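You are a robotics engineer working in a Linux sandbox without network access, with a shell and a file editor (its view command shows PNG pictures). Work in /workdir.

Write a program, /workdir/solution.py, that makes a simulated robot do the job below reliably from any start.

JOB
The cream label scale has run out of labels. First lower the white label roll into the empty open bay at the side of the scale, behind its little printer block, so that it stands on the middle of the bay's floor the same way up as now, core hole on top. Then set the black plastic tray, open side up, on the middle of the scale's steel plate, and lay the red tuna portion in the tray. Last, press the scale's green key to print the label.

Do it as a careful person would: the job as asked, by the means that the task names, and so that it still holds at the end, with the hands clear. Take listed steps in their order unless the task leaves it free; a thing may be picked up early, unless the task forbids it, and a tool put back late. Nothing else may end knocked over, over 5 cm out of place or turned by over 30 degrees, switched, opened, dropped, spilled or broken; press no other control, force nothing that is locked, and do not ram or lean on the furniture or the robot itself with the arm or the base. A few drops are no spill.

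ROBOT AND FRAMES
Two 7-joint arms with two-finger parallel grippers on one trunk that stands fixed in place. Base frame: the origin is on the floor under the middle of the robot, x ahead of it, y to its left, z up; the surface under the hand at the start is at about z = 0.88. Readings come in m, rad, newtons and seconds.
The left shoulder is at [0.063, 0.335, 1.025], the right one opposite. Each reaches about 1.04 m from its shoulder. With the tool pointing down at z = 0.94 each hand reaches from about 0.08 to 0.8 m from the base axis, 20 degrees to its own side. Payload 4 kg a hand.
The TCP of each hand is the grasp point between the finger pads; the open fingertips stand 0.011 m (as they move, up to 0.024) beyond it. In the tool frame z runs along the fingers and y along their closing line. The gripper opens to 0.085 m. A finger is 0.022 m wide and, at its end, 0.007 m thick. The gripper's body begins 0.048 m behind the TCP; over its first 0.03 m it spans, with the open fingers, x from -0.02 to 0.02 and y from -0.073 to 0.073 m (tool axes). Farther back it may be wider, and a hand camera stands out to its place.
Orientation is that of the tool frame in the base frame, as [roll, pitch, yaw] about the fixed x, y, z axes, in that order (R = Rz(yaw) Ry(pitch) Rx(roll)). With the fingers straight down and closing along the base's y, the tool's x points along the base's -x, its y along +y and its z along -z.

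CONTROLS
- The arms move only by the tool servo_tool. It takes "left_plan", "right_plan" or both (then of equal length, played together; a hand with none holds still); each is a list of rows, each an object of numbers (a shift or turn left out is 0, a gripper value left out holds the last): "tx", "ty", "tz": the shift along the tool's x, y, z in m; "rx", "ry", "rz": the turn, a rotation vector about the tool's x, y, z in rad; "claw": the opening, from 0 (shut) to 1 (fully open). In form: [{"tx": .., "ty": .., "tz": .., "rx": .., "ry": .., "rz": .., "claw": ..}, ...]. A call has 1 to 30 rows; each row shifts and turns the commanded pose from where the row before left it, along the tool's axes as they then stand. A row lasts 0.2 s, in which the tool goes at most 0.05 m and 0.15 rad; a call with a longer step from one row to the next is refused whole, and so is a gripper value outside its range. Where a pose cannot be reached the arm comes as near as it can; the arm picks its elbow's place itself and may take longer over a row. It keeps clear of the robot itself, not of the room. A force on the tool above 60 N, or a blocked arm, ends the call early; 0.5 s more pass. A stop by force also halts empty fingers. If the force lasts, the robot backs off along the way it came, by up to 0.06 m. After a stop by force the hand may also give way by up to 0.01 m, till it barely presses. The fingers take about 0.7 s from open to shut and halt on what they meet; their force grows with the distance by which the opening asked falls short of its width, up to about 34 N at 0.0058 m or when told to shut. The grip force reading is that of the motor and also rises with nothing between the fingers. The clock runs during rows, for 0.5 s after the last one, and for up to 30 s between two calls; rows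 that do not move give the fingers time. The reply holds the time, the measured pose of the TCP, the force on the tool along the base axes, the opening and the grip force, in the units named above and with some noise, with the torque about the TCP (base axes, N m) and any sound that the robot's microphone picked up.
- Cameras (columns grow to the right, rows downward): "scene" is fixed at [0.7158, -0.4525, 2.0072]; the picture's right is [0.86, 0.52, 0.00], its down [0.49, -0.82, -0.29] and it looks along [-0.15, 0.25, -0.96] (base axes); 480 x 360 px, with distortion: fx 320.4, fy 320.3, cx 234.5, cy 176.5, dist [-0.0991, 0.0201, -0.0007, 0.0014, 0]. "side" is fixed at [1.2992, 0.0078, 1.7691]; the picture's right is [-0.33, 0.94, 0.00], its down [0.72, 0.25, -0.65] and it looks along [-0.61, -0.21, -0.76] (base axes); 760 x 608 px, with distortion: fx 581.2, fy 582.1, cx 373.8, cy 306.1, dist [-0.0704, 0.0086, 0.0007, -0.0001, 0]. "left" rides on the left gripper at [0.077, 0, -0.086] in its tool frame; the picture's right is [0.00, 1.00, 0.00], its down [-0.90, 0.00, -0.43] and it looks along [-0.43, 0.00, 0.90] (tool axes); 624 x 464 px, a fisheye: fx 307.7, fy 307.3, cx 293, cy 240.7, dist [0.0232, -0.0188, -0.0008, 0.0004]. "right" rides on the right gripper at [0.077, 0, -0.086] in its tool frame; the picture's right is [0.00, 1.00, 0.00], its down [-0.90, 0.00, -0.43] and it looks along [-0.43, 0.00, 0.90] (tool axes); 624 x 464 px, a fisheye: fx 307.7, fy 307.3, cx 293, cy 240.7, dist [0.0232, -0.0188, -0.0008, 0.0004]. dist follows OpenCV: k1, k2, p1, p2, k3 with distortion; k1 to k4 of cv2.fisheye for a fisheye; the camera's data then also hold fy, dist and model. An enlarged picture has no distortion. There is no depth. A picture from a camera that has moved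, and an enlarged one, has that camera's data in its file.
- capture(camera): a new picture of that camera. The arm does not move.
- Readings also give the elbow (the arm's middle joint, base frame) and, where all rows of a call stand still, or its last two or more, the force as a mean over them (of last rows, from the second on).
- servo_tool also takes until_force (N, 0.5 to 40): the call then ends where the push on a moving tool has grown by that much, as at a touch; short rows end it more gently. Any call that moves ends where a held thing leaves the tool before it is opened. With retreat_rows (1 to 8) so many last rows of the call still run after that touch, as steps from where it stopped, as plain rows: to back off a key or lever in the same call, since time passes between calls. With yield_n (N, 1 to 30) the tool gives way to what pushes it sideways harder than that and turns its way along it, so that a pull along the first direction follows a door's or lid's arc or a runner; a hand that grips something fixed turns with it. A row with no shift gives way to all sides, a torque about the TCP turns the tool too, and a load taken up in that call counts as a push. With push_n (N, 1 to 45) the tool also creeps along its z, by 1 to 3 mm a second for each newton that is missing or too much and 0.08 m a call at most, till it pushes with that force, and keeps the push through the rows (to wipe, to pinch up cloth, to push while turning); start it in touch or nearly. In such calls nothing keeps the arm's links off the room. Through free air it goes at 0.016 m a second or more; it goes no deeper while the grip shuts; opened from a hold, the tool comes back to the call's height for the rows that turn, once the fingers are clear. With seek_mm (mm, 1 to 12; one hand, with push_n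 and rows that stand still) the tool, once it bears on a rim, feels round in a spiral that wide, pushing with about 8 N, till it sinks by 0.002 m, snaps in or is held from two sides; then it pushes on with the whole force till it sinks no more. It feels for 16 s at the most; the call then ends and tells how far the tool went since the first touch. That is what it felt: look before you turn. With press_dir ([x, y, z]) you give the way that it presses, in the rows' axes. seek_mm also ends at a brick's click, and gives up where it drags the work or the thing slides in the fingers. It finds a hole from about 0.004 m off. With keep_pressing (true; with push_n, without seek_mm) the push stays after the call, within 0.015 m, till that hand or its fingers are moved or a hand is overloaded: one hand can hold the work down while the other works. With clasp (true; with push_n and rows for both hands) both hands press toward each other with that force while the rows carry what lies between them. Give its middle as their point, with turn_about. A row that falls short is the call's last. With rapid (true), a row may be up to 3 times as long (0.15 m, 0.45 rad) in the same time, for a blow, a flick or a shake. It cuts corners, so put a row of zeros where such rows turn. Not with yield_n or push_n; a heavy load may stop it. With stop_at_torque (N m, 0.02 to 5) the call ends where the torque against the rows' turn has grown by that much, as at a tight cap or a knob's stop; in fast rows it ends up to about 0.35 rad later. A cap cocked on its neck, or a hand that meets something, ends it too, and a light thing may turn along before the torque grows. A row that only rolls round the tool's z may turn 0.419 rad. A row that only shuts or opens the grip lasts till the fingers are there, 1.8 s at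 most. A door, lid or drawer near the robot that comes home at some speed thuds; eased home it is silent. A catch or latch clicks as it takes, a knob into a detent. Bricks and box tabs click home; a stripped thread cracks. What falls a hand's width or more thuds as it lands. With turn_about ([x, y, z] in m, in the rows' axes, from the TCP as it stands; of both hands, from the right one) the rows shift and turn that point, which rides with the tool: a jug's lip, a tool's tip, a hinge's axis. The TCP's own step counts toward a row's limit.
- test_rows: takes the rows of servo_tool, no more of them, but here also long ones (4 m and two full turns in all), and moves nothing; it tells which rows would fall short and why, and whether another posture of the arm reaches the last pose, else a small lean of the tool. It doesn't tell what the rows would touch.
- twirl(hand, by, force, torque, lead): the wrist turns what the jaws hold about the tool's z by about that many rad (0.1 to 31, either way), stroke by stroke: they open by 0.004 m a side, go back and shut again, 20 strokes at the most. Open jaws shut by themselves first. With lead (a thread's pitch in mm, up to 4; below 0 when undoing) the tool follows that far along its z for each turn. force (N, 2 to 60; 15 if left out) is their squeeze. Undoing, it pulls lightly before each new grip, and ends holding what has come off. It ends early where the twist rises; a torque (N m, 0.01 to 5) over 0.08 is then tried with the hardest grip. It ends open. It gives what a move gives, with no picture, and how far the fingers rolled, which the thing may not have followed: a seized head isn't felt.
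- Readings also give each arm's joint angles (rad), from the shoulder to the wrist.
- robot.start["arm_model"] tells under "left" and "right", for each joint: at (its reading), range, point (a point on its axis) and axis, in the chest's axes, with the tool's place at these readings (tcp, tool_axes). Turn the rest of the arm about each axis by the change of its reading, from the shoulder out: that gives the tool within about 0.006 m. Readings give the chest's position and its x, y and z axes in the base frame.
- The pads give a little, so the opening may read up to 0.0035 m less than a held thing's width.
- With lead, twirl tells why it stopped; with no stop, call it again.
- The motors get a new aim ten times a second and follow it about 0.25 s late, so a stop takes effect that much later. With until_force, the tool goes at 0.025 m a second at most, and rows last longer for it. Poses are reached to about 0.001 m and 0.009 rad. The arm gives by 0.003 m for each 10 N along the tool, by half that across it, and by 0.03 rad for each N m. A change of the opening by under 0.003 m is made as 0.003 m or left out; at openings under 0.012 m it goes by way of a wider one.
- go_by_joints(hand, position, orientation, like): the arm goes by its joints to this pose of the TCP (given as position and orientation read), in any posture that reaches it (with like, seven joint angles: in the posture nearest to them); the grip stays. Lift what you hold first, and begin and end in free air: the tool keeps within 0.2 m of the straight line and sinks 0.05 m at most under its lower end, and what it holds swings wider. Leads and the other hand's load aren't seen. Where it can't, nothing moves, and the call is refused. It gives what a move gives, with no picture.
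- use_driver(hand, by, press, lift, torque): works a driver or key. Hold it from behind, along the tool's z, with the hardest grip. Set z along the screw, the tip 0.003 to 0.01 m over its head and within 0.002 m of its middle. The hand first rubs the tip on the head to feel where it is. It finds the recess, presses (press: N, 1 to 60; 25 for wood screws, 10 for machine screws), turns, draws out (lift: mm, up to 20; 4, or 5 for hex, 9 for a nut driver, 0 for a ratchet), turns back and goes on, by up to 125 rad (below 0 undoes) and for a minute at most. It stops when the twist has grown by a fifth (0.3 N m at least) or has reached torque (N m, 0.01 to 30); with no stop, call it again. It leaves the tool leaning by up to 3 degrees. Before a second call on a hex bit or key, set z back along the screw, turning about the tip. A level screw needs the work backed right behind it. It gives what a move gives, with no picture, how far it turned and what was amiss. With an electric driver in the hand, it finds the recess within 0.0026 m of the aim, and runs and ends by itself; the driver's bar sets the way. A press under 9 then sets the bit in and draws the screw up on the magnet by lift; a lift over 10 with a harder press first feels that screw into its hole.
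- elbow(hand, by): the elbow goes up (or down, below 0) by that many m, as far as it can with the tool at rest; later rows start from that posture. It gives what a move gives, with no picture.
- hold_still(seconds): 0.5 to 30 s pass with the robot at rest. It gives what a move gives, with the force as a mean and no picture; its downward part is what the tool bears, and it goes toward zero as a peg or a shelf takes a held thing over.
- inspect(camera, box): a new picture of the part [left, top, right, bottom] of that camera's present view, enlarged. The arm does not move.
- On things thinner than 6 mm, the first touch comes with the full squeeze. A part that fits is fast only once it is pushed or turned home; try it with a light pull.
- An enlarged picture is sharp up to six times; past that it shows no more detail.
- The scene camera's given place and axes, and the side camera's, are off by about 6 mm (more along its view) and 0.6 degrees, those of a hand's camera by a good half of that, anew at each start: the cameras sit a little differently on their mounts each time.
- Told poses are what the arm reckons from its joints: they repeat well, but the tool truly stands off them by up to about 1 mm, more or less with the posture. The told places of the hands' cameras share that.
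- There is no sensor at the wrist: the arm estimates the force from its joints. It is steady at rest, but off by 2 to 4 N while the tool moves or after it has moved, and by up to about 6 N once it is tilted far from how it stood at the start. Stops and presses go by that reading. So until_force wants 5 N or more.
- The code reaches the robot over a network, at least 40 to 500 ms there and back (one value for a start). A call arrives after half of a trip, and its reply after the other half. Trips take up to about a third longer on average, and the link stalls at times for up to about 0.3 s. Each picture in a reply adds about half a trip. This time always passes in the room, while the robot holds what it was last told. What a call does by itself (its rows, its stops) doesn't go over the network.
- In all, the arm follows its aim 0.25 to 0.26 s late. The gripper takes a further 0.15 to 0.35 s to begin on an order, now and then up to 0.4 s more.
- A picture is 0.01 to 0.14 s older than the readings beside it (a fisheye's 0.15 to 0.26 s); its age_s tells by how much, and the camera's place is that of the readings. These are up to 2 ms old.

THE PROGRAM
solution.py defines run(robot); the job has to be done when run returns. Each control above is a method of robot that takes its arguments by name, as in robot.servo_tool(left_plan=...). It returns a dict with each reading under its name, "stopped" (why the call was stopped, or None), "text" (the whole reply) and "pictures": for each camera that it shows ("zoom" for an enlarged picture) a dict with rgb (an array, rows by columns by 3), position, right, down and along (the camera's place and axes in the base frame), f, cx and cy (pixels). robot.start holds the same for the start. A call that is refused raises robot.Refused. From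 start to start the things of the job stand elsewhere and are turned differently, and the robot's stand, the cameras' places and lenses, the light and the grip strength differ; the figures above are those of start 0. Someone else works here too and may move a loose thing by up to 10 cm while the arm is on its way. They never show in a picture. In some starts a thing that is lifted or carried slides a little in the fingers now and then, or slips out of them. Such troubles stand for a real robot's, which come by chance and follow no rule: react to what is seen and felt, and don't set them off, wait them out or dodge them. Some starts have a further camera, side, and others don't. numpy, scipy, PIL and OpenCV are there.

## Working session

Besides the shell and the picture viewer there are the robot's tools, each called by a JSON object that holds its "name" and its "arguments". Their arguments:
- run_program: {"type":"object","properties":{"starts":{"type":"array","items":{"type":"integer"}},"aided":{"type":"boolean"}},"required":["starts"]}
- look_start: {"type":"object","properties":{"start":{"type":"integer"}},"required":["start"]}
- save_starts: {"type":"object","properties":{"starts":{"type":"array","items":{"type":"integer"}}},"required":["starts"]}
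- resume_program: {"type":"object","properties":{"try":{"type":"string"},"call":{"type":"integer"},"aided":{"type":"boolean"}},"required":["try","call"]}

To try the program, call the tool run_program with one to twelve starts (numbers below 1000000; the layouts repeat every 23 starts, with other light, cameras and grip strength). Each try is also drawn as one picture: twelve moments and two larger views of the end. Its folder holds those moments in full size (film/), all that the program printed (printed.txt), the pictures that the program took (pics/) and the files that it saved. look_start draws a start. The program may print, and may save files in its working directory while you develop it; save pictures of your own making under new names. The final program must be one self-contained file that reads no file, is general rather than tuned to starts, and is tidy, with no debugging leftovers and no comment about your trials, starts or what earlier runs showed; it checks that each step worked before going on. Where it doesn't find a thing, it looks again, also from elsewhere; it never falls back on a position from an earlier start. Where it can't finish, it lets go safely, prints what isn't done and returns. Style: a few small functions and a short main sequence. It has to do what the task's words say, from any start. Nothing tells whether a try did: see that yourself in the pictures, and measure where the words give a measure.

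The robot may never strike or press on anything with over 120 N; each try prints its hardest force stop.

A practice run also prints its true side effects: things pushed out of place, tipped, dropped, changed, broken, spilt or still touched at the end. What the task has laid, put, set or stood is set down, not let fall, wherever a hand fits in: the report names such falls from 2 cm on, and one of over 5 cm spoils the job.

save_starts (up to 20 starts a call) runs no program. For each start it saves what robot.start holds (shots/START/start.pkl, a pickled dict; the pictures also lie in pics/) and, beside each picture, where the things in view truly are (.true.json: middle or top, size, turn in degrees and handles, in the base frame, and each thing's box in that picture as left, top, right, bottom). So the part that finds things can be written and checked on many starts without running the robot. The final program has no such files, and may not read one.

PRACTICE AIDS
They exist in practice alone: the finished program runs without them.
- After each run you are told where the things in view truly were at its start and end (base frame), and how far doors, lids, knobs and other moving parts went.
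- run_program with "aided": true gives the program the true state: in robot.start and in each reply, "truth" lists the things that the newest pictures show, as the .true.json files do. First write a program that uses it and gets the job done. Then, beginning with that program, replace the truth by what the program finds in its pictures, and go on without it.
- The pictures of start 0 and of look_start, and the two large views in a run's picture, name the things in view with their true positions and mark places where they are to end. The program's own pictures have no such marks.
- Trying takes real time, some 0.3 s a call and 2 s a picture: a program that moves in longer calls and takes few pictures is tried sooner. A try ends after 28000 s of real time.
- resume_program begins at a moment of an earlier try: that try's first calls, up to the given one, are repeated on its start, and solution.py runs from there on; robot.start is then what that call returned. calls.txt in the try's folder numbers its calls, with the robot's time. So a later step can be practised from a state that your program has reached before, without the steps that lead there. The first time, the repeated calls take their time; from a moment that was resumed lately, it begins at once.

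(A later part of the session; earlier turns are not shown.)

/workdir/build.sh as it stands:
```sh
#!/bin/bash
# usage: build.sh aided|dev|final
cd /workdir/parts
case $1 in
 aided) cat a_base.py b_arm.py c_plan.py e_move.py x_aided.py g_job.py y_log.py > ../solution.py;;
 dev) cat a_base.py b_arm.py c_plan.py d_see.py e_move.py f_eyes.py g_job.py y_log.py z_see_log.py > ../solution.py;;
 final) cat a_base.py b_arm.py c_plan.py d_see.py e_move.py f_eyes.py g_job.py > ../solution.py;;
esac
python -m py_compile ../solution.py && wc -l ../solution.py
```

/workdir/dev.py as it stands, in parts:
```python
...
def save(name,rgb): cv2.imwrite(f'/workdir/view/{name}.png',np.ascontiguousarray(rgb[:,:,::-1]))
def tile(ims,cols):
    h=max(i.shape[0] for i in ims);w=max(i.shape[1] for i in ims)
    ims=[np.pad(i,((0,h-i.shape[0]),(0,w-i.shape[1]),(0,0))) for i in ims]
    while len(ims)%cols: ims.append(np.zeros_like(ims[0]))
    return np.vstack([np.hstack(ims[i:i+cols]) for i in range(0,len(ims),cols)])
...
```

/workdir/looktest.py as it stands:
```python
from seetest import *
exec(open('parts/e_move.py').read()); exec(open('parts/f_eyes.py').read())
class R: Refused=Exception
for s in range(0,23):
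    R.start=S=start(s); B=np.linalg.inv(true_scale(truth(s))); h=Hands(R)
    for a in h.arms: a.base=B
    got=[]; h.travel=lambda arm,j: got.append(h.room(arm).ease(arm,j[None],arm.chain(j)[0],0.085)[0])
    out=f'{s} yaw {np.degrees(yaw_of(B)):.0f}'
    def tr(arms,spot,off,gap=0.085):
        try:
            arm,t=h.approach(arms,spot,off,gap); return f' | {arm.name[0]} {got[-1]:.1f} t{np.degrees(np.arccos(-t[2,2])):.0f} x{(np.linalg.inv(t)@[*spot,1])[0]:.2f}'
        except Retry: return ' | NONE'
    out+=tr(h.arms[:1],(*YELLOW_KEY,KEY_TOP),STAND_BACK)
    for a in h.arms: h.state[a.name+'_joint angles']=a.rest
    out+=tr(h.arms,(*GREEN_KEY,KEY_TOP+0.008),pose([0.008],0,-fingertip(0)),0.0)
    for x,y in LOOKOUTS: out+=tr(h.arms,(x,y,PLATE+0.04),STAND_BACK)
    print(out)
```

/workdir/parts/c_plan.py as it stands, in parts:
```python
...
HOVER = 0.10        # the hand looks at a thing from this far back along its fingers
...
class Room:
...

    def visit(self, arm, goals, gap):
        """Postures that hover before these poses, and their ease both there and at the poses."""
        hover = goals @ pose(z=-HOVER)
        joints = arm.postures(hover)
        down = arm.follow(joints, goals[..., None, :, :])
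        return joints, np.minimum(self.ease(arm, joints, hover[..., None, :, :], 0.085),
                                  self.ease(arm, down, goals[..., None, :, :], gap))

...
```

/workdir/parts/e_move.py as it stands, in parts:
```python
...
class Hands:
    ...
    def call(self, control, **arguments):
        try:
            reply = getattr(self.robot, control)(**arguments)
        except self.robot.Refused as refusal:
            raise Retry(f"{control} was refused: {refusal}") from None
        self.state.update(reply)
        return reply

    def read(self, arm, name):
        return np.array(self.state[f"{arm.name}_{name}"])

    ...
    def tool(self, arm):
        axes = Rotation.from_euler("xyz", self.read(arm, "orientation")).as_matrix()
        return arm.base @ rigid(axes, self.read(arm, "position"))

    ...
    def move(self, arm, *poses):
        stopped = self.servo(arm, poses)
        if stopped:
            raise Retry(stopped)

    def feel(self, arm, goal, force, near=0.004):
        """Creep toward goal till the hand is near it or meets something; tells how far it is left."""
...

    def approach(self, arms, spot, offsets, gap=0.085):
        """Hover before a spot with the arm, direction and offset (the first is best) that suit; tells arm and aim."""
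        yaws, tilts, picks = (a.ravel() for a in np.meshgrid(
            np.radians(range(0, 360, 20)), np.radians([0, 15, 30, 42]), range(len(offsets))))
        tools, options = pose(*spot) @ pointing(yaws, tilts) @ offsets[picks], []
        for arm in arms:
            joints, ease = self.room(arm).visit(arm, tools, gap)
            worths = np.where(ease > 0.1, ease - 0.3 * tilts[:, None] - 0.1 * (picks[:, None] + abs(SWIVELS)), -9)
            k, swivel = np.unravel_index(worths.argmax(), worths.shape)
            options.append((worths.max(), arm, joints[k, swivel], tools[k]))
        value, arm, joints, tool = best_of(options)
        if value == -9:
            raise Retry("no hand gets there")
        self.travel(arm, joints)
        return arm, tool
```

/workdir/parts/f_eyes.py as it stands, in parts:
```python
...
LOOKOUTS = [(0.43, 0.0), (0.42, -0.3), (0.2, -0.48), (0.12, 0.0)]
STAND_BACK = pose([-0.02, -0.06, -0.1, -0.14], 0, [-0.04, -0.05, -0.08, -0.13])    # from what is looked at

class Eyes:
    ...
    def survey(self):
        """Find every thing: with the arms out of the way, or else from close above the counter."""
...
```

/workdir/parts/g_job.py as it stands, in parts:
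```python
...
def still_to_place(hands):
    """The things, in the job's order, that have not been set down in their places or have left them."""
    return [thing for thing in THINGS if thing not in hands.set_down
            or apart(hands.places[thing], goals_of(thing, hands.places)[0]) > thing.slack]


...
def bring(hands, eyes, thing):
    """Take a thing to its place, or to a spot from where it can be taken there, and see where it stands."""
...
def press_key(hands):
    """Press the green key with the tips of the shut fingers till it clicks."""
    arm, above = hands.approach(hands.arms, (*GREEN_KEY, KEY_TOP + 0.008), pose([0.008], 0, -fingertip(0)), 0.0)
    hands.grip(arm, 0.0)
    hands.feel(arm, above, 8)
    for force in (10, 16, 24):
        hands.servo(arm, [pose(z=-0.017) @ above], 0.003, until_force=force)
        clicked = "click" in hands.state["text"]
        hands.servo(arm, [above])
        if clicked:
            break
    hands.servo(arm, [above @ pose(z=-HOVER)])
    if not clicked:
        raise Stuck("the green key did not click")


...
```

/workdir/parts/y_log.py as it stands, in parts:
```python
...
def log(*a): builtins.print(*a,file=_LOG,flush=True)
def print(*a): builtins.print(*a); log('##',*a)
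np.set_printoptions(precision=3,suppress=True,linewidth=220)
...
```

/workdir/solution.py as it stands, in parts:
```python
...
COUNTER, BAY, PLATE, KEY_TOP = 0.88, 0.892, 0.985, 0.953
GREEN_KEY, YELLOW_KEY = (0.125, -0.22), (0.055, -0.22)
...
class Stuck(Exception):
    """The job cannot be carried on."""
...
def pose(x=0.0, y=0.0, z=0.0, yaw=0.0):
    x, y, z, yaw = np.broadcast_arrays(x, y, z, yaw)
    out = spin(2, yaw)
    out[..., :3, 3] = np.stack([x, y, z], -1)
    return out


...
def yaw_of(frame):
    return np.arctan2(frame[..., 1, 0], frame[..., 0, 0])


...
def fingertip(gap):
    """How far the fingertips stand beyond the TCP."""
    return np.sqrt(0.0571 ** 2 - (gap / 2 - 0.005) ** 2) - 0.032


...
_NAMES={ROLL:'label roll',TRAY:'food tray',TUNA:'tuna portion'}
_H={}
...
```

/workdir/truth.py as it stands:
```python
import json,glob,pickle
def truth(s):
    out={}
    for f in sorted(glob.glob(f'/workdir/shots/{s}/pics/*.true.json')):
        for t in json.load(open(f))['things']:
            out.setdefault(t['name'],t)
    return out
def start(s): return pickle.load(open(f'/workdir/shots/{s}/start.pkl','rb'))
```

View /workdir/runs/020_start3/film.png

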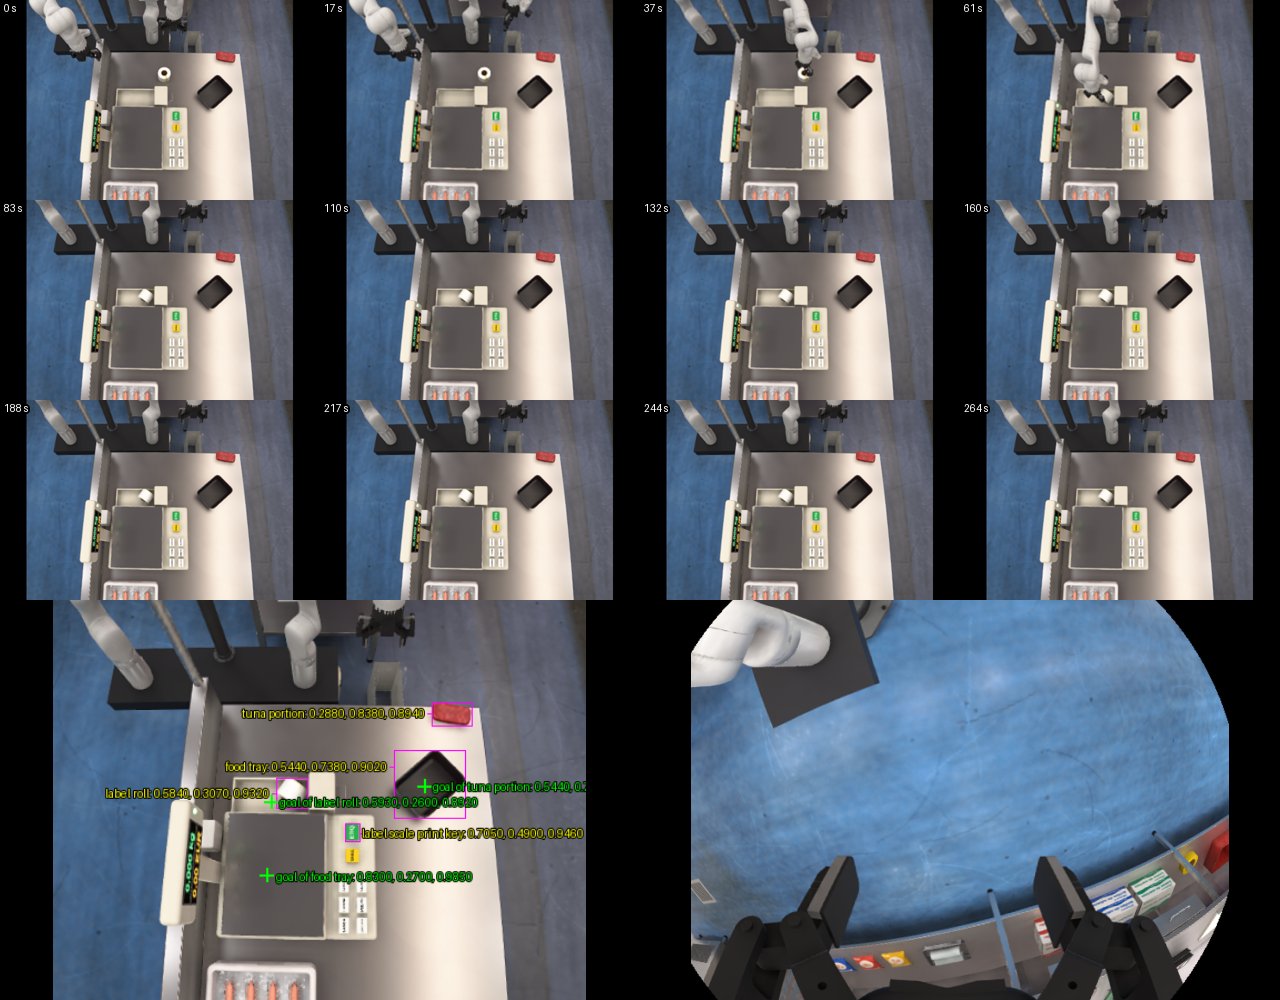

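```bash
cd /workdir && python - <<'E'
s=open('parts/c_plan.py').read()
s=s.replace('''    def visit(self, arm, goals, gap):
        """Postures that hover before these poses, and their ease both there and at the poses."""
        hover = goals @ pose(z=-HOVER)''','''    def visit(self, arm, goals, gap, back=HOVER):
        """Postures that hover before these poses, and their ease both there and at the poses."""
        hover = goals @ pose(z=-back)''')
open('parts/c_plan.py','w').write(s)
s=open('parts/e_move.py').read()
s=s.replace("offsets, gap=0.085):","offsets, gap=0.085, back=0.0):").replace("visit(arm, tools, gap)","visit(arm, tools, gap, back)")
open('parts/e_move.py','w').write(s)
s=open('parts/f_eyes.py').read()
s=s.replace("[-0.04, -0.05, -0.08, -0.13]","[-0.14, -0.15, -0.18, -0.23]")
open('parts/f_eyes.py','w').write(s)
s=open('parts/g_job.py').read()
s=s.replace('''    arm, above = hands.approach(hands.arms, (*GREEN_KEY, KEY_TOP + 0.008), pose([0.008], 0, -fingertip(0)), 0.0)
''','''    tips = pose([0.008], 0, -fingertip(0))
    arm, above = hands.approach(hands.arms, (*GREEN_KEY, KEY_TOP + 0.008), tips, 0.0, HOVER)
''')
open('parts/g_job.py','w').write(s)
s=open('parts/y_log.py').read()
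s=s.replace("def print(*a): builtins.print(*a); log('##',*a)","def print(*a): log('##',*a)")
open('parts/y_log.py','w').write(s)
E
sed -i 's/(\*GREEN_KEY,KEY_TOP+0.008),pose(\[0.008\],0,-fingertip(0)),0.0)/(*GREEN_KEY,KEY_TOP+0.008),pose([0.008],0,-fingertip(0)),0.0,HOVER)/; s/def tr(arms,spot,off,gap=0.085)/def tr(arms,spot,off,*a)/; s/h.approach(arms,spot,off,gap)/h.approach(arms,spot,off,*a)/' looktest.py; python looktest.py | head -7
./build.sh dev; cat >> solution.py <<'E'

# experiment: where is the held thing
_HELD=[]
def _peek(hands,arm,thing,tag):
    pic=hands.call('capture',camera=arm.name)['pictures'][arm.name]
    t={t['name']:t for t in hands.state['truth']}.get(_NAMES[thing]); T=hands.tool(arm)
    if t is None: return log('HELD',tag,'unseen')
    c=arm.base@[*t['centre'],1]; loc=(np.linalg.inv(T)@c)[:3]
    log('HELD',thing.name,tag,'centre in tool',(loc*1000).round(0),'tilt',t['tilt'],'yaw',round(t['yaw']+np.degrees(yaw_of(arm.base)-yaw_of(T)))%360,'foot',t['foot_top_z'][0],'gap',hands.read(arm,'finger_gap'),hands.read(arm,'grip_force'),'tooltilt',round(np.degrees(np.arccos(-T[2,2]))))
    _HELD.append(dict(pic=pic,truth=t,tool=T,base=arm.base,thing=thing.name,tag=tag,offset=_H['eyes'].offsets[arm][1],gap=hands.read(arm,'finger_gap'),hold=_H['hold'])); _pk.dump(_HELD,open('held.pkl','wb'))
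_take=take
def take(hands,eyes,leg,thing):
    _H['eyes']=eyes; _H['hold']=leg.hold; return _take(hands,eyes,leg,thing)
def put(hands, arm, thing, path):
    _peek(hands,arm,thing,'gripped')
    try:
        for k in range(0, len(path) - 1, 6):
            hands.move(arm, *path[k:min(k + 6, len(path) - 1)]); _peek(hands,arm,thing,f'leg{k}')
        hands.feel(arm, pose(z=-0.003) @ path[-1], 6, near=0.007); _peek(hands,arm,thing,'down')
    except Retry:
        _peek(hands,arm,thing,'lost'); raise
    hands.set_down.add(thing)
def place_things(hands, eyes):
    for _ in range(8):
        try:
            eyes.survey()
            if not still_to_place(hands):
                return
            bring(hands, eyes, still_to_place(hands)[0])
        except Retry as reason:
            print(f"Looking again: {reason}.")
    raise Stuck("too many attempts")
E
```

```text
0 yaw -135 | l 1.0 t42 x0.06 | r 1.0 t30 x-0.01 | r 1.0 t0 x0.02 | l 1.0 t15 x0.02 | l 1.0 t42 x0.06 | r 1.0 t15 x0.02
1 yaw -135 | l 1.0 t42 x0.02 | l 1.0 t42 x-0.01 | l 1.0 t0 x0.02 | l 1.0 t15 x0.02 | l 1.0 t42 x0.02 | r 1.0 t15 x0.02
2 yaw -135 | l 1.0 t42 x0.06 | r 1.0 t42 x-0.01 | r 1.0 t0 x0.02 | l 1.0 t30 x0.02 | l 1.0 t42 x0.06 | r 1.0 t15 x0.02
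3 yaw -180 | l 1.0 t15 x0.02 | l 1.0 t15 x-0.01 | l 1.0 t0 x0.02 | l 1.0 t0 x0.02 | l 1.0 t30 x0.02 | l 1.0 t15 x0.02
4 yaw -180 | l 1.0 t15 x0.02 | l 1.0 t15 x-0.01 | l 1.0 t0 x0.02 | l 1.0 t0 x0.02 | l 1.0 t30 x0.02 | l 1.0 t15 x0.02
5 yaw -180 | l 1.0 t30 x0.02 | l 1.0 t30 x-0.01 | l 1.0 t0 x0.02 | l 1.0 t0 x0.02 | l 1.0 t30 x0.02 | l 1.0 t30 x0.02
6 yaw -135 | l 1.0 t42 x0.06 | r 1.0 t42 x-0.01 | r 1.0 t0 x0.02 | l 1.0 t30 x0.02 | l 1.0 t42 x0.06 | r 1.0 t15 x0.02
992 ../solution.py
```

{"name": "run_program", "arguments": {"starts": [3,0,49,72,2,6], "aided": true}}

```text
start 3: the program ran to its end; ended at 218 s after 117 calls; force stops 0; side effects: none; picture: runs/021_start3/film.png
truly, at the start (base frame, m): label roll middle [0.431, 0.42, 0.91], turned -161.0 degrees; label roll bay top [0.593, 0.26, 0.892], turned 180.0 degrees; food tray middle [0.544, 0.738, 0.902], turned -49.0 degrees; label scale plate top [0.83, 0.27, 0.985], turned 180.0 degrees; tuna portion middle [0.288, 0.838, 0.894], turned -100.0 degrees; label scale print key middle [0.705, 0.49, 0.946], slid to -0.0 (shut 0.0, open 0.005)
truly, at the end (base frame, m): label roll middle [0.594, 0.254, 0.922], turned -177.0 degrees; food tray middle [0.834, 0.269, 1.007], turned -179.0 degrees; label scale plate top [0.83, 0.27, 0.985], turned 180.0 degrees; tuna portion middle [0.837, 0.267, 1.003], turned -177.0 degrees; label scale print key middle [0.705, 0.49, 0.946], slid to -0.0 (shut 0.0, open 0.005)
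truly, parts that move: label scale print key slides from 0 (shut) to 5 (open) mm: -0 at the start, -0 to 5 on the way, -0 at the end; label scale tare key slides from 0 (shut) to 5 (open) mm: -0 at the start, -0 to -0 on the way, -0 at the end; label scale salmon key slides from 0 (shut) to 5 (open) mm: -0 at the start, -0 to -0 on the way, -0 at the end; label scale clam key slides from 0 (shut) to 5 (open) mm: -0 at the start, -0 to -0 on the way, -0 at the end; label scale octopus key slides from 0 (shut) to 5 (open) mm: -0 at the start, -0 to -0 on the way, -0 at the end; label scale bass key slides from 0 (shut) to 5 (open) mm: -0 at the start, -0 to -0 on the way, -0 at the end; label scale pan slides from -3 (shut) to 9 (open) mm: -0 at the start, -0 to 0.1 on the way, 0.1 at the end; label scale sole key slides from 0 (shut) to 5 (open) mm: -0 at the start, -0 to -0 on the way, -0 at the end

start 0: the program ran to its end; ended at 292 s after 152 calls; force stops 0; side effects: label roll tipped; picture: runs/021_start0/film.png
truly, at the start (base frame, m): label roll middle [0.393, -0.246, 0.91], turned -149.0 degrees; label roll bay top [0.603, -0.235, 0.892], turned 135.0 degrees; food tray middle [0.569, 0.052, 0.902], turned -57.0 degrees; label scale plate top [0.778, -0.396, 0.985], turned 135.0 degrees; tuna portion middle [0.887, 0.035, 0.894], turned -70.0 degrees; label scale print key middle [0.845, -0.152, 0.946], slid to -0.0 (shut 0.0, open 0.005)
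truly, at the end (base frame, m): label roll middle [0.598, -0.244, 0.932], turned 177.0 degrees; label roll bay top [0.603, -0.235, 0.892], turned 135.0 degrees; food tray middle [0.569, 0.052, 0.902], turned -57.0 degrees; label scale plate top [0.778, -0.396, 0.985], turned 135.0 degrees; tuna portion middle [0.887, 0.035, 0.894], turned -70.0 degrees; label scale print key middle [0.845, -0.152, 0.946], slid to -0.0 (shut 0.0, open 0.005)
truly, parts that move: label scale print key slides from 0 (shut) to 5 (open) mm: -0 at the start, -0 to -0 on the way, -0 at the end; label scale tare key slides from 0 (shut) to 5 (open) mm: -0 at the start, -0 to -0 on the way, -0 at the end; label scale pan slides from -3 (shut) to 9 (open) mm: -0 at the start, -0 to -0 on the way, -0 at the end; label scale clam key slides from 0 (shut) to 5 (open) mm: -0 at the start, -0 to -0 on the way, -0 at the end; label scale salmon key slides from 0 (shut) to 5 (open) mm: -0 at the start, -0 to -0 on the way, -0 at the end; label scale bass key slides from 0 (shut) to 5 (open) mm: -0 at the start, -0 to -0 on the way, -0 at the end; label scale octopus key slides from 0 (shut) to 5 (open) mm: -0 at the start, -0 to -0 on the way, -0 at the end; label scale prawn key slides from 0 (shut) to 5 (open) mm: -0 at the start, -0 to -0 on the way, -0 at the end

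start 49: the program ran to its end; ended at 231 s after 139 calls; force stops 0; side effects: none; picture: runs/021_start49/film.png
truly, at the start (base frame, m): label roll middle [0.431, 0.42, 0.91], turned -161.0 degrees; label roll bay top [0.593, 0.26, 0.892], turned 180.0 degrees; food tray middle [0.544, 0.738, 0.902], turned -49.0 degrees; label scale plate top [0.83, 0.27, 0.985], turned 180.0 degrees; tuna portion middle [0.288, 0.838, 0.894], turned -100.0 degrees; label scale print key middle [0.705, 0.49, 0.946], slid to -0.0 (shut 0.0, open 0.005)
truly, at the end (base frame, m): label roll middle [0.593, 0.259, 0.922], turned -138.0 degrees; label roll bay top [0.593, 0.26, 0.892], turned 180.0 degrees; food tray middle [0.829, 0.271, 1.007], turned 180.0 degrees; label scale plate top [0.83, 0.27, 0.985], turned 180.0 degrees; tuna portion middle [0.83, 0.273, 1.003], turned 179.0 degrees; label scale print key middle [0.705, 0.49, 0.946], slid to -0.0 (shut 0.0, open 0.005)
truly, parts that move: label scale print key slides from 0 (shut) to 5 (open) mm: -0 at the start, -0 to 4.8 on the way, -0 at the end; label scale tare key slides from 0 (shut) to 5 (open) mm: -0 at the start, -0 to -0 on the way, -0 at the end; label scale salmon key slides from 0 (shut) to 5 (open) mm: -0 at the start, -0 to -0 on the way, -0 at the end; label scale clam key slides from 0 (shut) to 5 (open) mm: -0 at the start, -0 to -0 on the way, -0 at the end; label scale pan slides from -3 (shut) to 9 (open) mm: -0 at the start, -0 to 0.1 on the way, 0.1 at the end; label scale bass key slides from 0 (shut) to 5 (open) mm: -0 at the start, -0 to -0 on the way, -0 at the end; label scale octopus key slides from 0 (shut) to 5 (open) mm: -0 at the start, -0 to -0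 on the way, -0 at the end; label scale prawn key slides from 0 (shut) to 5 (open) mm: -0 at the start, -0 to -0 on the way, -0 at the end

start 72: the program ran to its end; ended at 330 s after 165 calls; force stops 0; side effects: label roll tipped; picture: runs/021_start72/film.png
truly, at the start (base frame, m): label roll middle [0.431, 0.42, 0.91], turned -161.0 degrees; label roll bay top [0.593, 0.26, 0.892], turned 180.0 degrees; food tray middle [0.544, 0.738, 0.902], turned -49.0 degrees; label scale plate top [0.83, 0.27, 0.985], turned 180.0 degrees; tuna portion middle [0.288, 0.838, 0.894], turned -100.0 degrees; label scale print key middle [0.705, 0.49, 0.946], slid to -0.0 (shut 0.0, open 0.005)
truly, at the end (base frame, m): label roll middle [0.597, 0.249, 0.932], turned 135.0 degrees; label roll bay top [0.593, 0.26, 0.892], turned 180.0 degrees; food tray middle [0.486, 0.826, 0.902], turned -44.0 degrees; label scale plate top [0.83, 0.27, 0.985], turned 180.0 degrees; tuna portion middle [0.288, 0.838, 0.894], turned -100.0 degrees; label scale print key middle [0.705, 0.49, 0.946], slid to -0.0 (shut 0.0, open 0.005)
truly, parts that move: label scale print key slides from 0 (shut) to 5 (open) mm: -0 at the start, -0 to -0 on the way, -0 at the end; label scale tare key slides from 0 (shut) to 5 (open) mm: -0 at the start, -0 to -0 on the way, -0 at the end; label scale pan slides from -3 (shut) to 9 (open) mm: -0 at the start, -0 to -0 on the way, -0 at the end; label scale clam key slides from 0 (shut) to 5 (open) mm: -0 at the start, -0 to -0 on the way, -0 at the end; label scale salmon key slides from 0 (shut) to 5 (open) mm: -0 at the start, -0 to -0 on the way, -0 at the end; label scale bass key slides from 0 (shut) to 5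 (open) mm: -0 at the start, -0 to -0 on the way, -0 at the end; label scale octopus key slides from 0 (shut) to 5 (open) mm: -0 at the start, -0 to -0 on the way, -0 at the end; label scale prawn key slides from 0 (shut) to 5 (open) mm: -0 at the start, -0 to -0 on the way, -0 at the end

start 2: the program ran to its end; ended at 283 s after 163 calls; force stops 0; side effects: none; picture: runs/021_start2/film.png
truly, at the start (base frame, m): label roll middle [0.528, -0.129, 0.91], turned -66.0 degrees; label roll bay top [0.639, -0.2, 0.892], turned 135.0 degrees; food tray middle [0.576, 0.086, 0.902], turned 34.0 degrees; label scale plate top [0.813, -0.361, 0.985], turned 135.0 degrees; tuna portion middle [0.702, 0.304, 0.894], turned -132.0 degrees; label scale print key middle [0.88, -0.117, 0.946], slid to -0.0 (shut 0.0, open 0.005)
truly, at the end (base frame, m): label roll middle [0.636, -0.202, 0.922], turned -60.0 degrees; label roll bay top [0.639, -0.2, 0.892], turned 135.0 degrees; food tray middle [0.815, -0.361, 1.007], turned -60.0 degrees; label scale plate top [0.813, -0.361, 0.985], turned 135.0 degrees; tuna portion middle [0.816, -0.362, 1.003], turned 136.0 degrees; label scale print key middle [0.88, -0.117, 0.946], slid to -0.0 (shut 0.0, open 0.005)
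truly, parts that move: label scale print key slides from 0 (shut) to 5 (open) mm: -0 at the start, -0 to 5 on the way, -0 at the end; label scale tare key slides from 0 (shut) to 5 (open) mm: -0 at the start, -0 to -0 on the way, -0 at the end; label scale pan slides from -3 (shut) to 9 (open) mm: -0 at the start, -0 to 0.2 on the way, 0.1 at the end; label scale clam key slides from 0 (shut) to 5 (open) mm: -0 at the start, -0 to -0 on the way, -0 at the end; label scale salmon key slides from 0 (shut) to 5 (open) mm: -0 at the start, -0 to -0 on the way, -0 at the end; label scale bass key slides from 0 (shut) to 5 (open) mm: -0 at the start, -0 to -0 on the way, -0 at the end; label scale octopus key slides from 0 (shut) to 5 (open) mm: -0 at the start, -0 to -0 on the way, -0 at the end; label scale prawn key slides from 0 (shut) to 5 (open) mm: -0 at the start, -0 to -0 on the way, -0 at the end

start 6: the program ran to its end; ended at 415 s after 239 calls; force stops 0; side effects: none; picture: runs/021_start6/film.png
truly, at the start (base frame, m): label roll middle [0.438, -0.159, 0.91], turned -70.0 degrees; label roll bay top [0.639, -0.2, 0.892], turned 135.0 degrees; food tray middle [0.692, 0.118, 0.902], turned -104.0 degrees; label scale plate top [0.813, -0.36, 0.985], turned 135.0 degrees; tuna portion middle [0.896, 0.431, 0.894], turned -130.0 degrees; label scale print key middle [0.88, -0.116, 0.946], slid to -0.0 (shut 0.0, open 0.005)
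truly, at the end (base frame, m): label roll middle [0.634, -0.201, 0.922], turned -70.0 degrees; label roll bay top [0.639, -0.2, 0.892], turned 135.0 degrees; food tray middle [0.812, -0.36, 1.007], turned 150.0 degrees; label scale plate top [0.813, -0.36, 0.985], turned 135.0 degrees; tuna portion middle [0.885, 0.413, 0.894], turned -142.0 degrees; label scale print key middle [0.88, -0.116, 0.946], slid to -0.0 (shut 0.0, open 0.005)
truly, parts that move: label scale print key slides from 0 (shut) to 5 (open) mm: -0 at the start, -0 to -0 on the way, -0 at the end; label scale tare key slides from 0 (shut) to 5 (open) mm: -0 at the start, -0 to -0 on the way, -0 at the end; label scale pan slides from -3 (shut) to 9 (open) mm: -0 at the start, -0 to 0.2 on the way, 0 at the end; label scale clam key slides from 0 (shut) to 5 (open) mm: -0 at the start, -0 to -0 on the way, -0 at the end; label scale salmon key slides from 0 (shut) to 5 (open) mm: -0 at the start, -0 to -0 on the way, -0 at the end; label scale bass key slides from 0 (shut) to 5 (open) mm: -0 at the start, -0 to -0 on the way, -0 at the end; label scale octopus key slides from 0 (shut) to 5 (open) mm: -0 at the start, -0 to -0 on the way, -0 at the end; label scale prawn key slides from 0 (shut) to 5 (open) mm: -0 at the start, -0 to -0 on the way, -0 at the end
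```

```bash
cd /workdir && for s in 3 0 49 72 6; do echo == $s; grep -E "HELD|SCALE|##|PLAN" runs/021_start$s/log.txt | sed -e 's/centre in tool//; s/; the commanded.*//; s/ via=.*//; s/label //; s/Looking again: //; s/HELD //' | cut -c1-125 | uniq | head -42; done
```

```text
== 3
SCALE err at key [-0.6 -0.9  0.  -0.4] at bay [ 0.9 -1.6  0.  -0.4]
PLAN roll from [ 0.4   -0.148  0.88 ] -30: left w=0.99 tilt=0 az=60 end=[0.237 0.014 0.892] -45
roll gripped  [ 0.  0. 14.] tilt 0 yaw 318 foot 0.88 gap 0.0796 37.8 tooltilt 0
roll leg0  [ 0.  0. 14.] tilt 0 yaw 318 foot 0.904 gap 0.0796 37.4 tooltilt 0
roll leg6  [ 0. -0. 15.] tilt 0 yaw 318 foot 0.903 gap 0.0796 37.2 tooltilt 0
roll leg12  [ 0. -0. 14.] tilt 0 yaw 317 foot 0.941 gap 0.0796 37.5 tooltilt 0
roll leg18  [ 1.  0. 15.] tilt 1 yaw 318 foot 0.941 gap 0.0796 37.0 tooltilt 0
roll down  [ 0. -0. 14.] tilt 0 yaw 318 foot 0.892 gap 0.0796 37.2 tooltilt 0
PLAN tray from [ 0.291 -0.471  0.88 ] 132: left w=0.79 tilt=29 az=-44 end=[0.    0.    0.985] 0
tray gripped  [-10.  65.  24.] tilt 0 yaw 175 foot 0.88 gap 0.0029 32.5 tooltilt 29
tray leg0  [-10.  65.  24.] tilt 1 yaw 176 foot 0.964 gap 0.0029 32.9 tooltilt 30
tray leg6  [-9. 65. 24.] tilt 1 yaw 176 foot 1.01 gap 0.0029 32.9 tooltilt 29
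tray leg12  [-13.  65.  29.] tilt 2 yaw 176 foot 1.002 gap 0.0029 31.8 tooltilt 29
tray leg18  [-15.  65.  34.] tilt 3 yaw 176 foot 0.996 gap 0.0029 32.7 tooltilt 29
tray down  [-15.  66.  34.] tilt 1 yaw 176 foot 0.985 gap 0.0029 32.5 tooltilt 29
PLAN tuna from [ 0.55  -0.571  0.88 ] 81: left w=0.79 tilt=36 az=-99 end=[-0.004  0.005  0.988] 2
tuna gripped  [-2. -1. 12.] tilt 0 yaw 179 foot 0.88 gap 0.0608 11.9 tooltilt 36
tuna leg0  [-2. -1. 13.] tilt 0 yaw 180 foot 0.904 gap 0.0608 11.9 tooltilt 36
tuna leg6  [-2. -0. 14.] tilt 4 yaw 179 foot 0.956 gap 0.0608 10.0 tooltilt 36
tuna leg12  [-2. -1. 14.] tilt 4 yaw 179 foot 1.051 gap 0.0608 10.7 tooltilt 36
tuna leg18  [-5. -2. 18.] tilt 11 yaw 181 foot 1.041 gap 0.0595 6.7 tooltilt 36
tuna down  [-4. -1. 17.] tilt 9 yaw 180 foot 0.988 gap 0.0601 8.1 tooltilt 36
## Done: the roll, the tray and the tuna are in place and the green key has clicked.
== 0
SCALE err at key [ 0.3  0.2  0.  -0. ] at bay [ 0.4  0.1  0.  -0. ]
PLAN roll from [0.376 0.164 0.88 ] -0: left w=0.42 tilt=32 az=135 end=[0.237 0.014 0.892] 0
roll gripped  [-8.  0. 11.] tilt 0 yaw 302 foot 0.88 gap 0.0795 33.5 tooltilt 32
roll leg0  [-26.  -0.  32.] tilt 1 yaw 298 foot 0.913 gap 0.0787 34.1 tooltilt 32
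roll leg6  [-34.   0.  18.] tilt 34 yaw 292 foot 0.898 gap 0.0787 33.2 tooltilt 32
roll leg12  [-35.   1.   1.] tilt 68 yaw 282 foot 0.907 gap 0.0792 33.4 tooltilt 32
roll leg18  [-35.   1.   1.] tilt 69 yaw 282 foot 0.901 gap 0.0792 33.5 tooltilt 32
roll down  [-34.   1.   1.] tilt 70 yaw 281 foot 0.893 gap 0.0792 33.5 tooltilt 32
## the roll is not before the hand.
PLAN roll from [0.564 0.06  0.88 ] -0: left w=0.88 tilt=25 az=-150 end=[0.237 0.014 0.892] -30
## the roll is not before the hand.
PLAN roll from [0.564 0.06  0.88 ] -0: left w=0.88 tilt=25 az=-150 end=[0.237 0.014 0.892] -30
## the roll is not before the hand.
PLAN roll from [0.564 0.06  0.88 ] -0: left w=0.88 tilt=25 az=-150 end=[0.237 0.014 0.892] -30
## the roll is not before the hand.
PLAN roll from [0.564 0.06  0.88 ] -0: left w=0.88 tilt=25 az=-150 end=[0.237 0.014 0.892] -30
## the roll is not before the hand.
PLAN roll from [0.564 0.06  0.88 ] -0: left w=0.88 tilt=25 az=-150 end=[0.237 0.014 0.892] -30
## the roll is not before the hand.
PLAN roll from [0.564 0.06  0.88 ] -0: left w=0.88 tilt=25 az=-150 end=[0.237 0.014 0.892] -30
## the roll is not before the hand.
PLAN roll from [0.564 0.06  0.88 ] -0: left w=0.88 tilt=25 az=-150 end=[0.237 0.014 0.892] -30
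## the roll is not before the hand.
## Stopped: too many attempts. Not done: placing the roll, placing the tray, placing the tuna, printing the label.
== 49
SCALE err at key [1.1 1.4 0.  0.2] at bay [0.2 1.9 0.  0.2]
PLAN roll from [ 0.394 -0.151  0.88 ] 2: left w=0.99 tilt=0 az=-58 end=[0.237 0.014 0.892] 15
roll gripped  [-0.  0. 14.] tilt 0 yaw 78 foot 0.88 gap 0.0797 21.7 tooltilt 0
roll leg0  [12.  1. 38.] tilt 0 yaw 74 foot 0.88 gap 0.0797 21.7 tooltilt 0
roll leg6  [12. -1. 38.] tilt 0 yaw 74 foot 0.88 gap 0.0797 21.7 tooltilt 0
roll leg12  [15. -0. 38.] tilt 6 yaw 74 foot 0.91 gap 0.0797 21.5 tooltilt 1
roll lost  [109. -68.  76.] tilt 0 yaw 88 foot 0.88 gap 0.0353 1.8 tooltilt 0
## stopped in row 4 (left hand): the held thing left the tool
PLAN roll from [ 0.395 -0.021  0.88 ] 2: left w=1.00 tilt=0 az=-43 end=[0.237 0.014 0.892] 0
roll gripped  [ 0. -0. 13.] tilt 0 yaw 87 foot 0.88 gap 0.0797 21.2 tooltilt 0
roll leg0  [ 0. -0. 13.] tilt 0 yaw 87 foot 0.904 gap 0.0797 21.3 tooltilt 0
roll leg6  [ 0. -0. 13.] tilt 0 yaw 86 foot 0.942 gap 0.0797 22.1 tooltilt 0
roll leg12  [ 1. -1. 13.] tilt 0 yaw 87 foot 0.942 gap 0.0797 21.7 tooltilt 0
roll leg18  [ 1. -1. 13.] tilt 0 yaw 87 foot 0.941 gap 0.0797 21.7 tooltilt 0
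roll down  [ 0. -0. 13.] tilt 0 yaw 87 foot 0.892 gap 0.0797 21.6 tooltilt 0
PLAN tray from [ 0.282 -0.466  0.88 ] 131: left w=0.79 tilt=29 az=-45 end=[0.    0.    0.985] 0
tray gripped  [-12.  65.  22.] tilt 1 yaw 176 foot 0.88 gap 0.0028 17.0 tooltilt 29
tray leg0  [-12.  65.  22.] tilt 0 yaw 176 foot 0.967 gap 0.0028 17.0 tooltilt 29
tray leg6  [-12.  65.  22.] tilt 0 yaw 176 foot 1.011 gap 0.0028 17.0 tooltilt 29
tray leg12  [-12.  65.  22.] tilt 1 yaw 176 foot 1.011 gap 0.0028 17.5 tooltilt 29
tray leg18  [-12.  65.  22.] tilt 0 yaw 176 foot 1.011 gap 0.0028 17.2 tooltilt 29
tray down  [-12.  65.  22.] tilt 0 yaw 176 foot 0.985 gap 0.0028 16.7 tooltilt 29
PLAN tuna from [ 0.536 -0.565  0.88 ] 80: left w=0.79 tilt=36 az=-100 end=[-0.    -0.002  0.988] -0
tuna gripped  [-6. -1. 12.] tilt 0 yaw 179 foot 0.88 gap 0.0611 10.2 tooltilt 36
tuna leg0  [-5. -0. 12.] tilt 0 yaw 179 foot 0.902 gap 0.0608 11.3 tooltilt 36
tuna leg6  [-6. -1. 12.] tilt 0 yaw 179 foot 0.958 gap 0.0608 11.3 tooltilt 36
tuna leg12  [-6. -1. 12.] tilt 0 yaw 180 foot 1.052 gap 0.0608 11.3 tooltilt 36
tuna leg18  [-5.  0. 12.] tilt 0 yaw 179 foot 1.052 gap 0.0608 10.5 tooltilt 36
tuna down  [-5.  0. 12.] tilt 0 yaw 180 foot 0.989 gap 0.0608 11.2 tooltilt 36
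## Done: the roll, the tray and the tuna are in place and the green key has clicked.
== 72
SCALE err at key [-0.9 -1.1  0.  -0.2] at bay [-0.1 -1.5  0.  -0.2]
PLAN roll from [ 0.397 -0.15   0.88 ] -3: left w=0.99 tilt=0 az=57 end=[0.237 0.014 0.892] -15
roll gripped  [ 1.  0. 13.] tilt 0 yaw 322 foot 0.88 gap 0.08 42.6 tooltilt 0
roll leg0  [ 1. -0. 13.] tilt 0 yaw 321 foot 0.905 gap 0.08 42.5 tooltilt 0
roll leg6  [-6. -1. 38.] tilt 0 yaw 326 foot 0.88 gap 0.08 42.0 tooltilt 0
roll leg12  [ 4. -1. 37.] tilt 21 yaw 325 foot 0.9 gap 0.08 42.3 tooltilt 1
roll leg18  [22. -0. 19.] tilt 73 yaw 296 foot 0.905 gap 0.0796 41.5 tooltilt 1
roll down  [22. -1. 20.] tilt 73 yaw 295 foot 0.884 gap 0.0796 41.7 tooltilt 1
## the roll is not before the hand.
PLAN roll from [ 0.193 -0.441  0.88 ] -15: left w=0.95 tilt=15 az=-135 end=[0.237 0.014 0.892] -15
## the roll is not in the grip.
PLAN roll from [ 0.196 -0.442  0.88 ] -15: left w=0.95 tilt=15 az=-135 end=[0.237 0.014 0.892] -15
## the roll is not in the grip.
PLAN roll from [ 0.213 -0.47   0.88 ] -15: left w=0.95 tilt=15 az=-135 end=[0.237 0.014 0.892] -15
## the roll is not in the grip.
PLAN roll from [ 0.215 -0.475  0.88 ] -15: left w=0.95 tilt=15 az=-135 end=[0.237 0.014 0.892] -15
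## the roll is not in the grip.
PLAN roll from [ 0.222 -0.488  0.88 ] -15: left w=0.95 tilt=15 az=-135 end=[0.237 0.014 0.892] -15
## the roll is not in the grip.
PLAN roll from [ 0.236 -0.511  0.88 ] -15: left w=0.95 tilt=15 az=-135 end=[0.237 0.014 0.892] -15
## the roll is not in the grip.
PLAN roll from [ 0.237 -0.513  0.88 ] -15: left w=0.95 tilt=15 az=-135 end=[0.237 0.014 0.892] -15
## the roll is not in the grip.
## Stopped: too many attempts. Not done: placing the roll, placing the tray, placing the tuna, printing the label.
== 6
SCALE err at key [-0.3 -0.2  0.  -0. ] at bay [-0.1 -0.3  0.  -0. ]
PLAN roll from [0.407 0.128 0.88 ] -15: right w=0.96 tilt=0 az=-30 end=[0.237 0.014 0.892] -15
## the roll is not in the grip.
PLAN roll from [0.353 0.142 0.88 ] -15: right w=1.00 tilt=0 az=-45 end=[0.237 0.014 0.892] -15
roll gripped  [-0. -1. 13.] tilt 0 yaw 199 foot 0.88 gap 0.08 42.7 tooltilt 0
roll lost  [ -0. -13.  75.] tilt 0 yaw 200 foot 0.88 gap 0.0541 2.3 tooltilt 0
## stopped in row 5 (right hand): the held thing left the tool
PLAN roll from [0.354 0.137 0.88 ] -15: right w=1.00 tilt=0 az=-45 end=[0.237 0.014 0.892] -15
roll gripped  [ 0. -0. 13.] tilt 0 yaw 200 foot 0.88 gap 0.08 43.5 tooltilt 0
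roll leg0  [ 1. -0. 14.] tilt 0 yaw 200 foot 0.941 gap 0.08 42.4 tooltilt 0
roll leg6  [ 1. -0. 14.] tilt 0 yaw 200 foot 0.941 gap 0.08 42.6 tooltilt 0
roll leg12  [ 0. -0. 13.] tilt 0 yaw 200 foot 0.942 gap 0.08 42.6 tooltilt 0
roll leg18  [ 1. -1. 13.] tilt 0 yaw 200 foot 0.941 gap 0.08 43.4 tooltilt 0
roll down  [ 0.  0. 13.] tilt 0 yaw 200 foot 0.892 gap 0.08 43.0 tooltilt 0
PLAN tray from [ 0.425 -0.25   0.88 ] 122: right w=0.32 tilt=41 az=-51 end=[0.    0.    0.985] 15
tray gripped  [-20.  64.  16.] tilt 0 yaw 173 foot 0.88 gap 0.0029 39.0 tooltilt 41
tray leg0  [-22.  65.  19.] tilt 2 yaw 173 foot 1.005 gap 0.0029 38.6 tooltilt 41
tray leg6  [-22.  66.  19.] tilt 2 yaw 174 foot 1.004 gap 0.0029 38.5 tooltilt 41
tray leg12  [-22.  64.  18.] tilt 2 yaw 174 foot 1.004 gap 0.0029 38.8 tooltilt 41
tray leg18  [-22.  66.  19.] tilt 2 yaw 174 foot 1.004 gap 0.0029 38.6 tooltilt 41
tray down  [-21.  65.  18.] tilt 1 yaw 173 foot 0.986 gap 0.0029 38.2 tooltilt 40
PLAN tuna from [ 0.506 -0.618  0.88 ] 96: left w=0.42 tilt=36 az=-99 end=[ 0.44 -0.08  0.88] -60
tuna gripped  [-3. -0. 15.] tilt 1 yaw 191 foot 0.88 gap 0.0611 14.8 tooltilt 36
tuna lost  [ 5. -6. 43.] tilt 0 yaw 187 foot 0.88 gap 0.0573 0.4 tooltilt 36
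## stopped in row 4 (left hand): the held thing left the tool
PLAN tray from [ 0.009 -0.021  0.985] 17: right w=0.65 tilt=41 az=-156 end=[0.    0.    0.985] 15
tray gripped  [ 5. 65. 39.] tilt 0 yaw 173 foot 0.985 gap 0.0029 38.5 tooltilt 40
tray leg0  [ 5. 65. 39.] tilt 0 yaw 174 foot 1.01 gap 0.0029 38.3 tooltilt 41
tray leg6  [ 5. 65. 38.] tilt 1 yaw 173 foot 1.01 gap 0.0029 37.8 tooltilt 41
tray leg12  [ 6. 65. 39.] tilt 1 yaw 173 foot 1.01 gap 0.0029 38.6 tooltilt 41
tray leg18  [ 5. 65. 39.] tilt 0 yaw 173 foot 1.01 gap 0.0029 38.8 tooltilt 41
tray down  [ 6. 65. 39.] tilt 1 yaw 173 foot 0.985 gap 0.0029 38.9 tooltilt 40
PLAN tray from [ 0.012 -0.021  0.985] 15: right w=0.65 tilt=41 az=-158 end=[0.    0.    0.985] 15
tray gripped  [ 5. 65. 38.] tilt 0 yaw 173 foot 0.985 gap 0.0029 38.3 tooltilt 41
tray leg0  [ 6. 65. 38.] tilt 0 yaw 174 foot 1.011 gap 0.0029 38.2 tooltilt 41
tray leg6  [ 6. 65. 37.] tilt 1 yaw 173 foot 1.01 gap 0.0029 38.4 tooltilt 41
tray leg12  [ 5. 64. 38.] tilt 1 yaw 173 foot 1.011 gap 0.0029 38.7 tooltilt 41
tray leg18  [ 5. 65. 38.] tilt 0 yaw 174 foot 1.01 gap 0.0029 38.3 tooltilt 41
tray down  [ 5. 66. 37.] tilt 0 yaw 173 foot 0.985 gap 0.0029 38.2 tooltilt 41
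PLAN tray from [ 0.011 -0.021  0.985] 18: right w=0.65 tilt=41 az=-156 end=[0.    0.    0.985] 15
tray gripped  [-19.  65.  20.] tilt 1 yaw 173 foot 0.985 gap 0.0029 38.4 tooltilt 41
tray leg0  [-18.  65.  20.] tilt 1 yaw 174 foot 1.009 gap 0.0029 38.2 tooltilt 41
```

```bash
cd /workdir
python - <<'E'
from dev import *
ims=[]
for s,idx in((0,(0,1,2)),(72,(1,2,3)),(3,(6,10,11,12,16,17))):
    H=pickle.load(open(f'runs/021_start{s}/held.pkl','rb'))
    for i in idx:
        h=H[i]; im=h['pic']['rgb'].copy(); cv2.putText(im,f"{s} {h['thing']} {h['tag']}",(100,20),0,0.7,(0,255,0),2); ims.append(cv2.resize(im,None,fx=0.75,fy=0.75,interpolation=cv2.INTER_AREA))
save('held',tile(ims,3))
E
```

```text
(no output)
```

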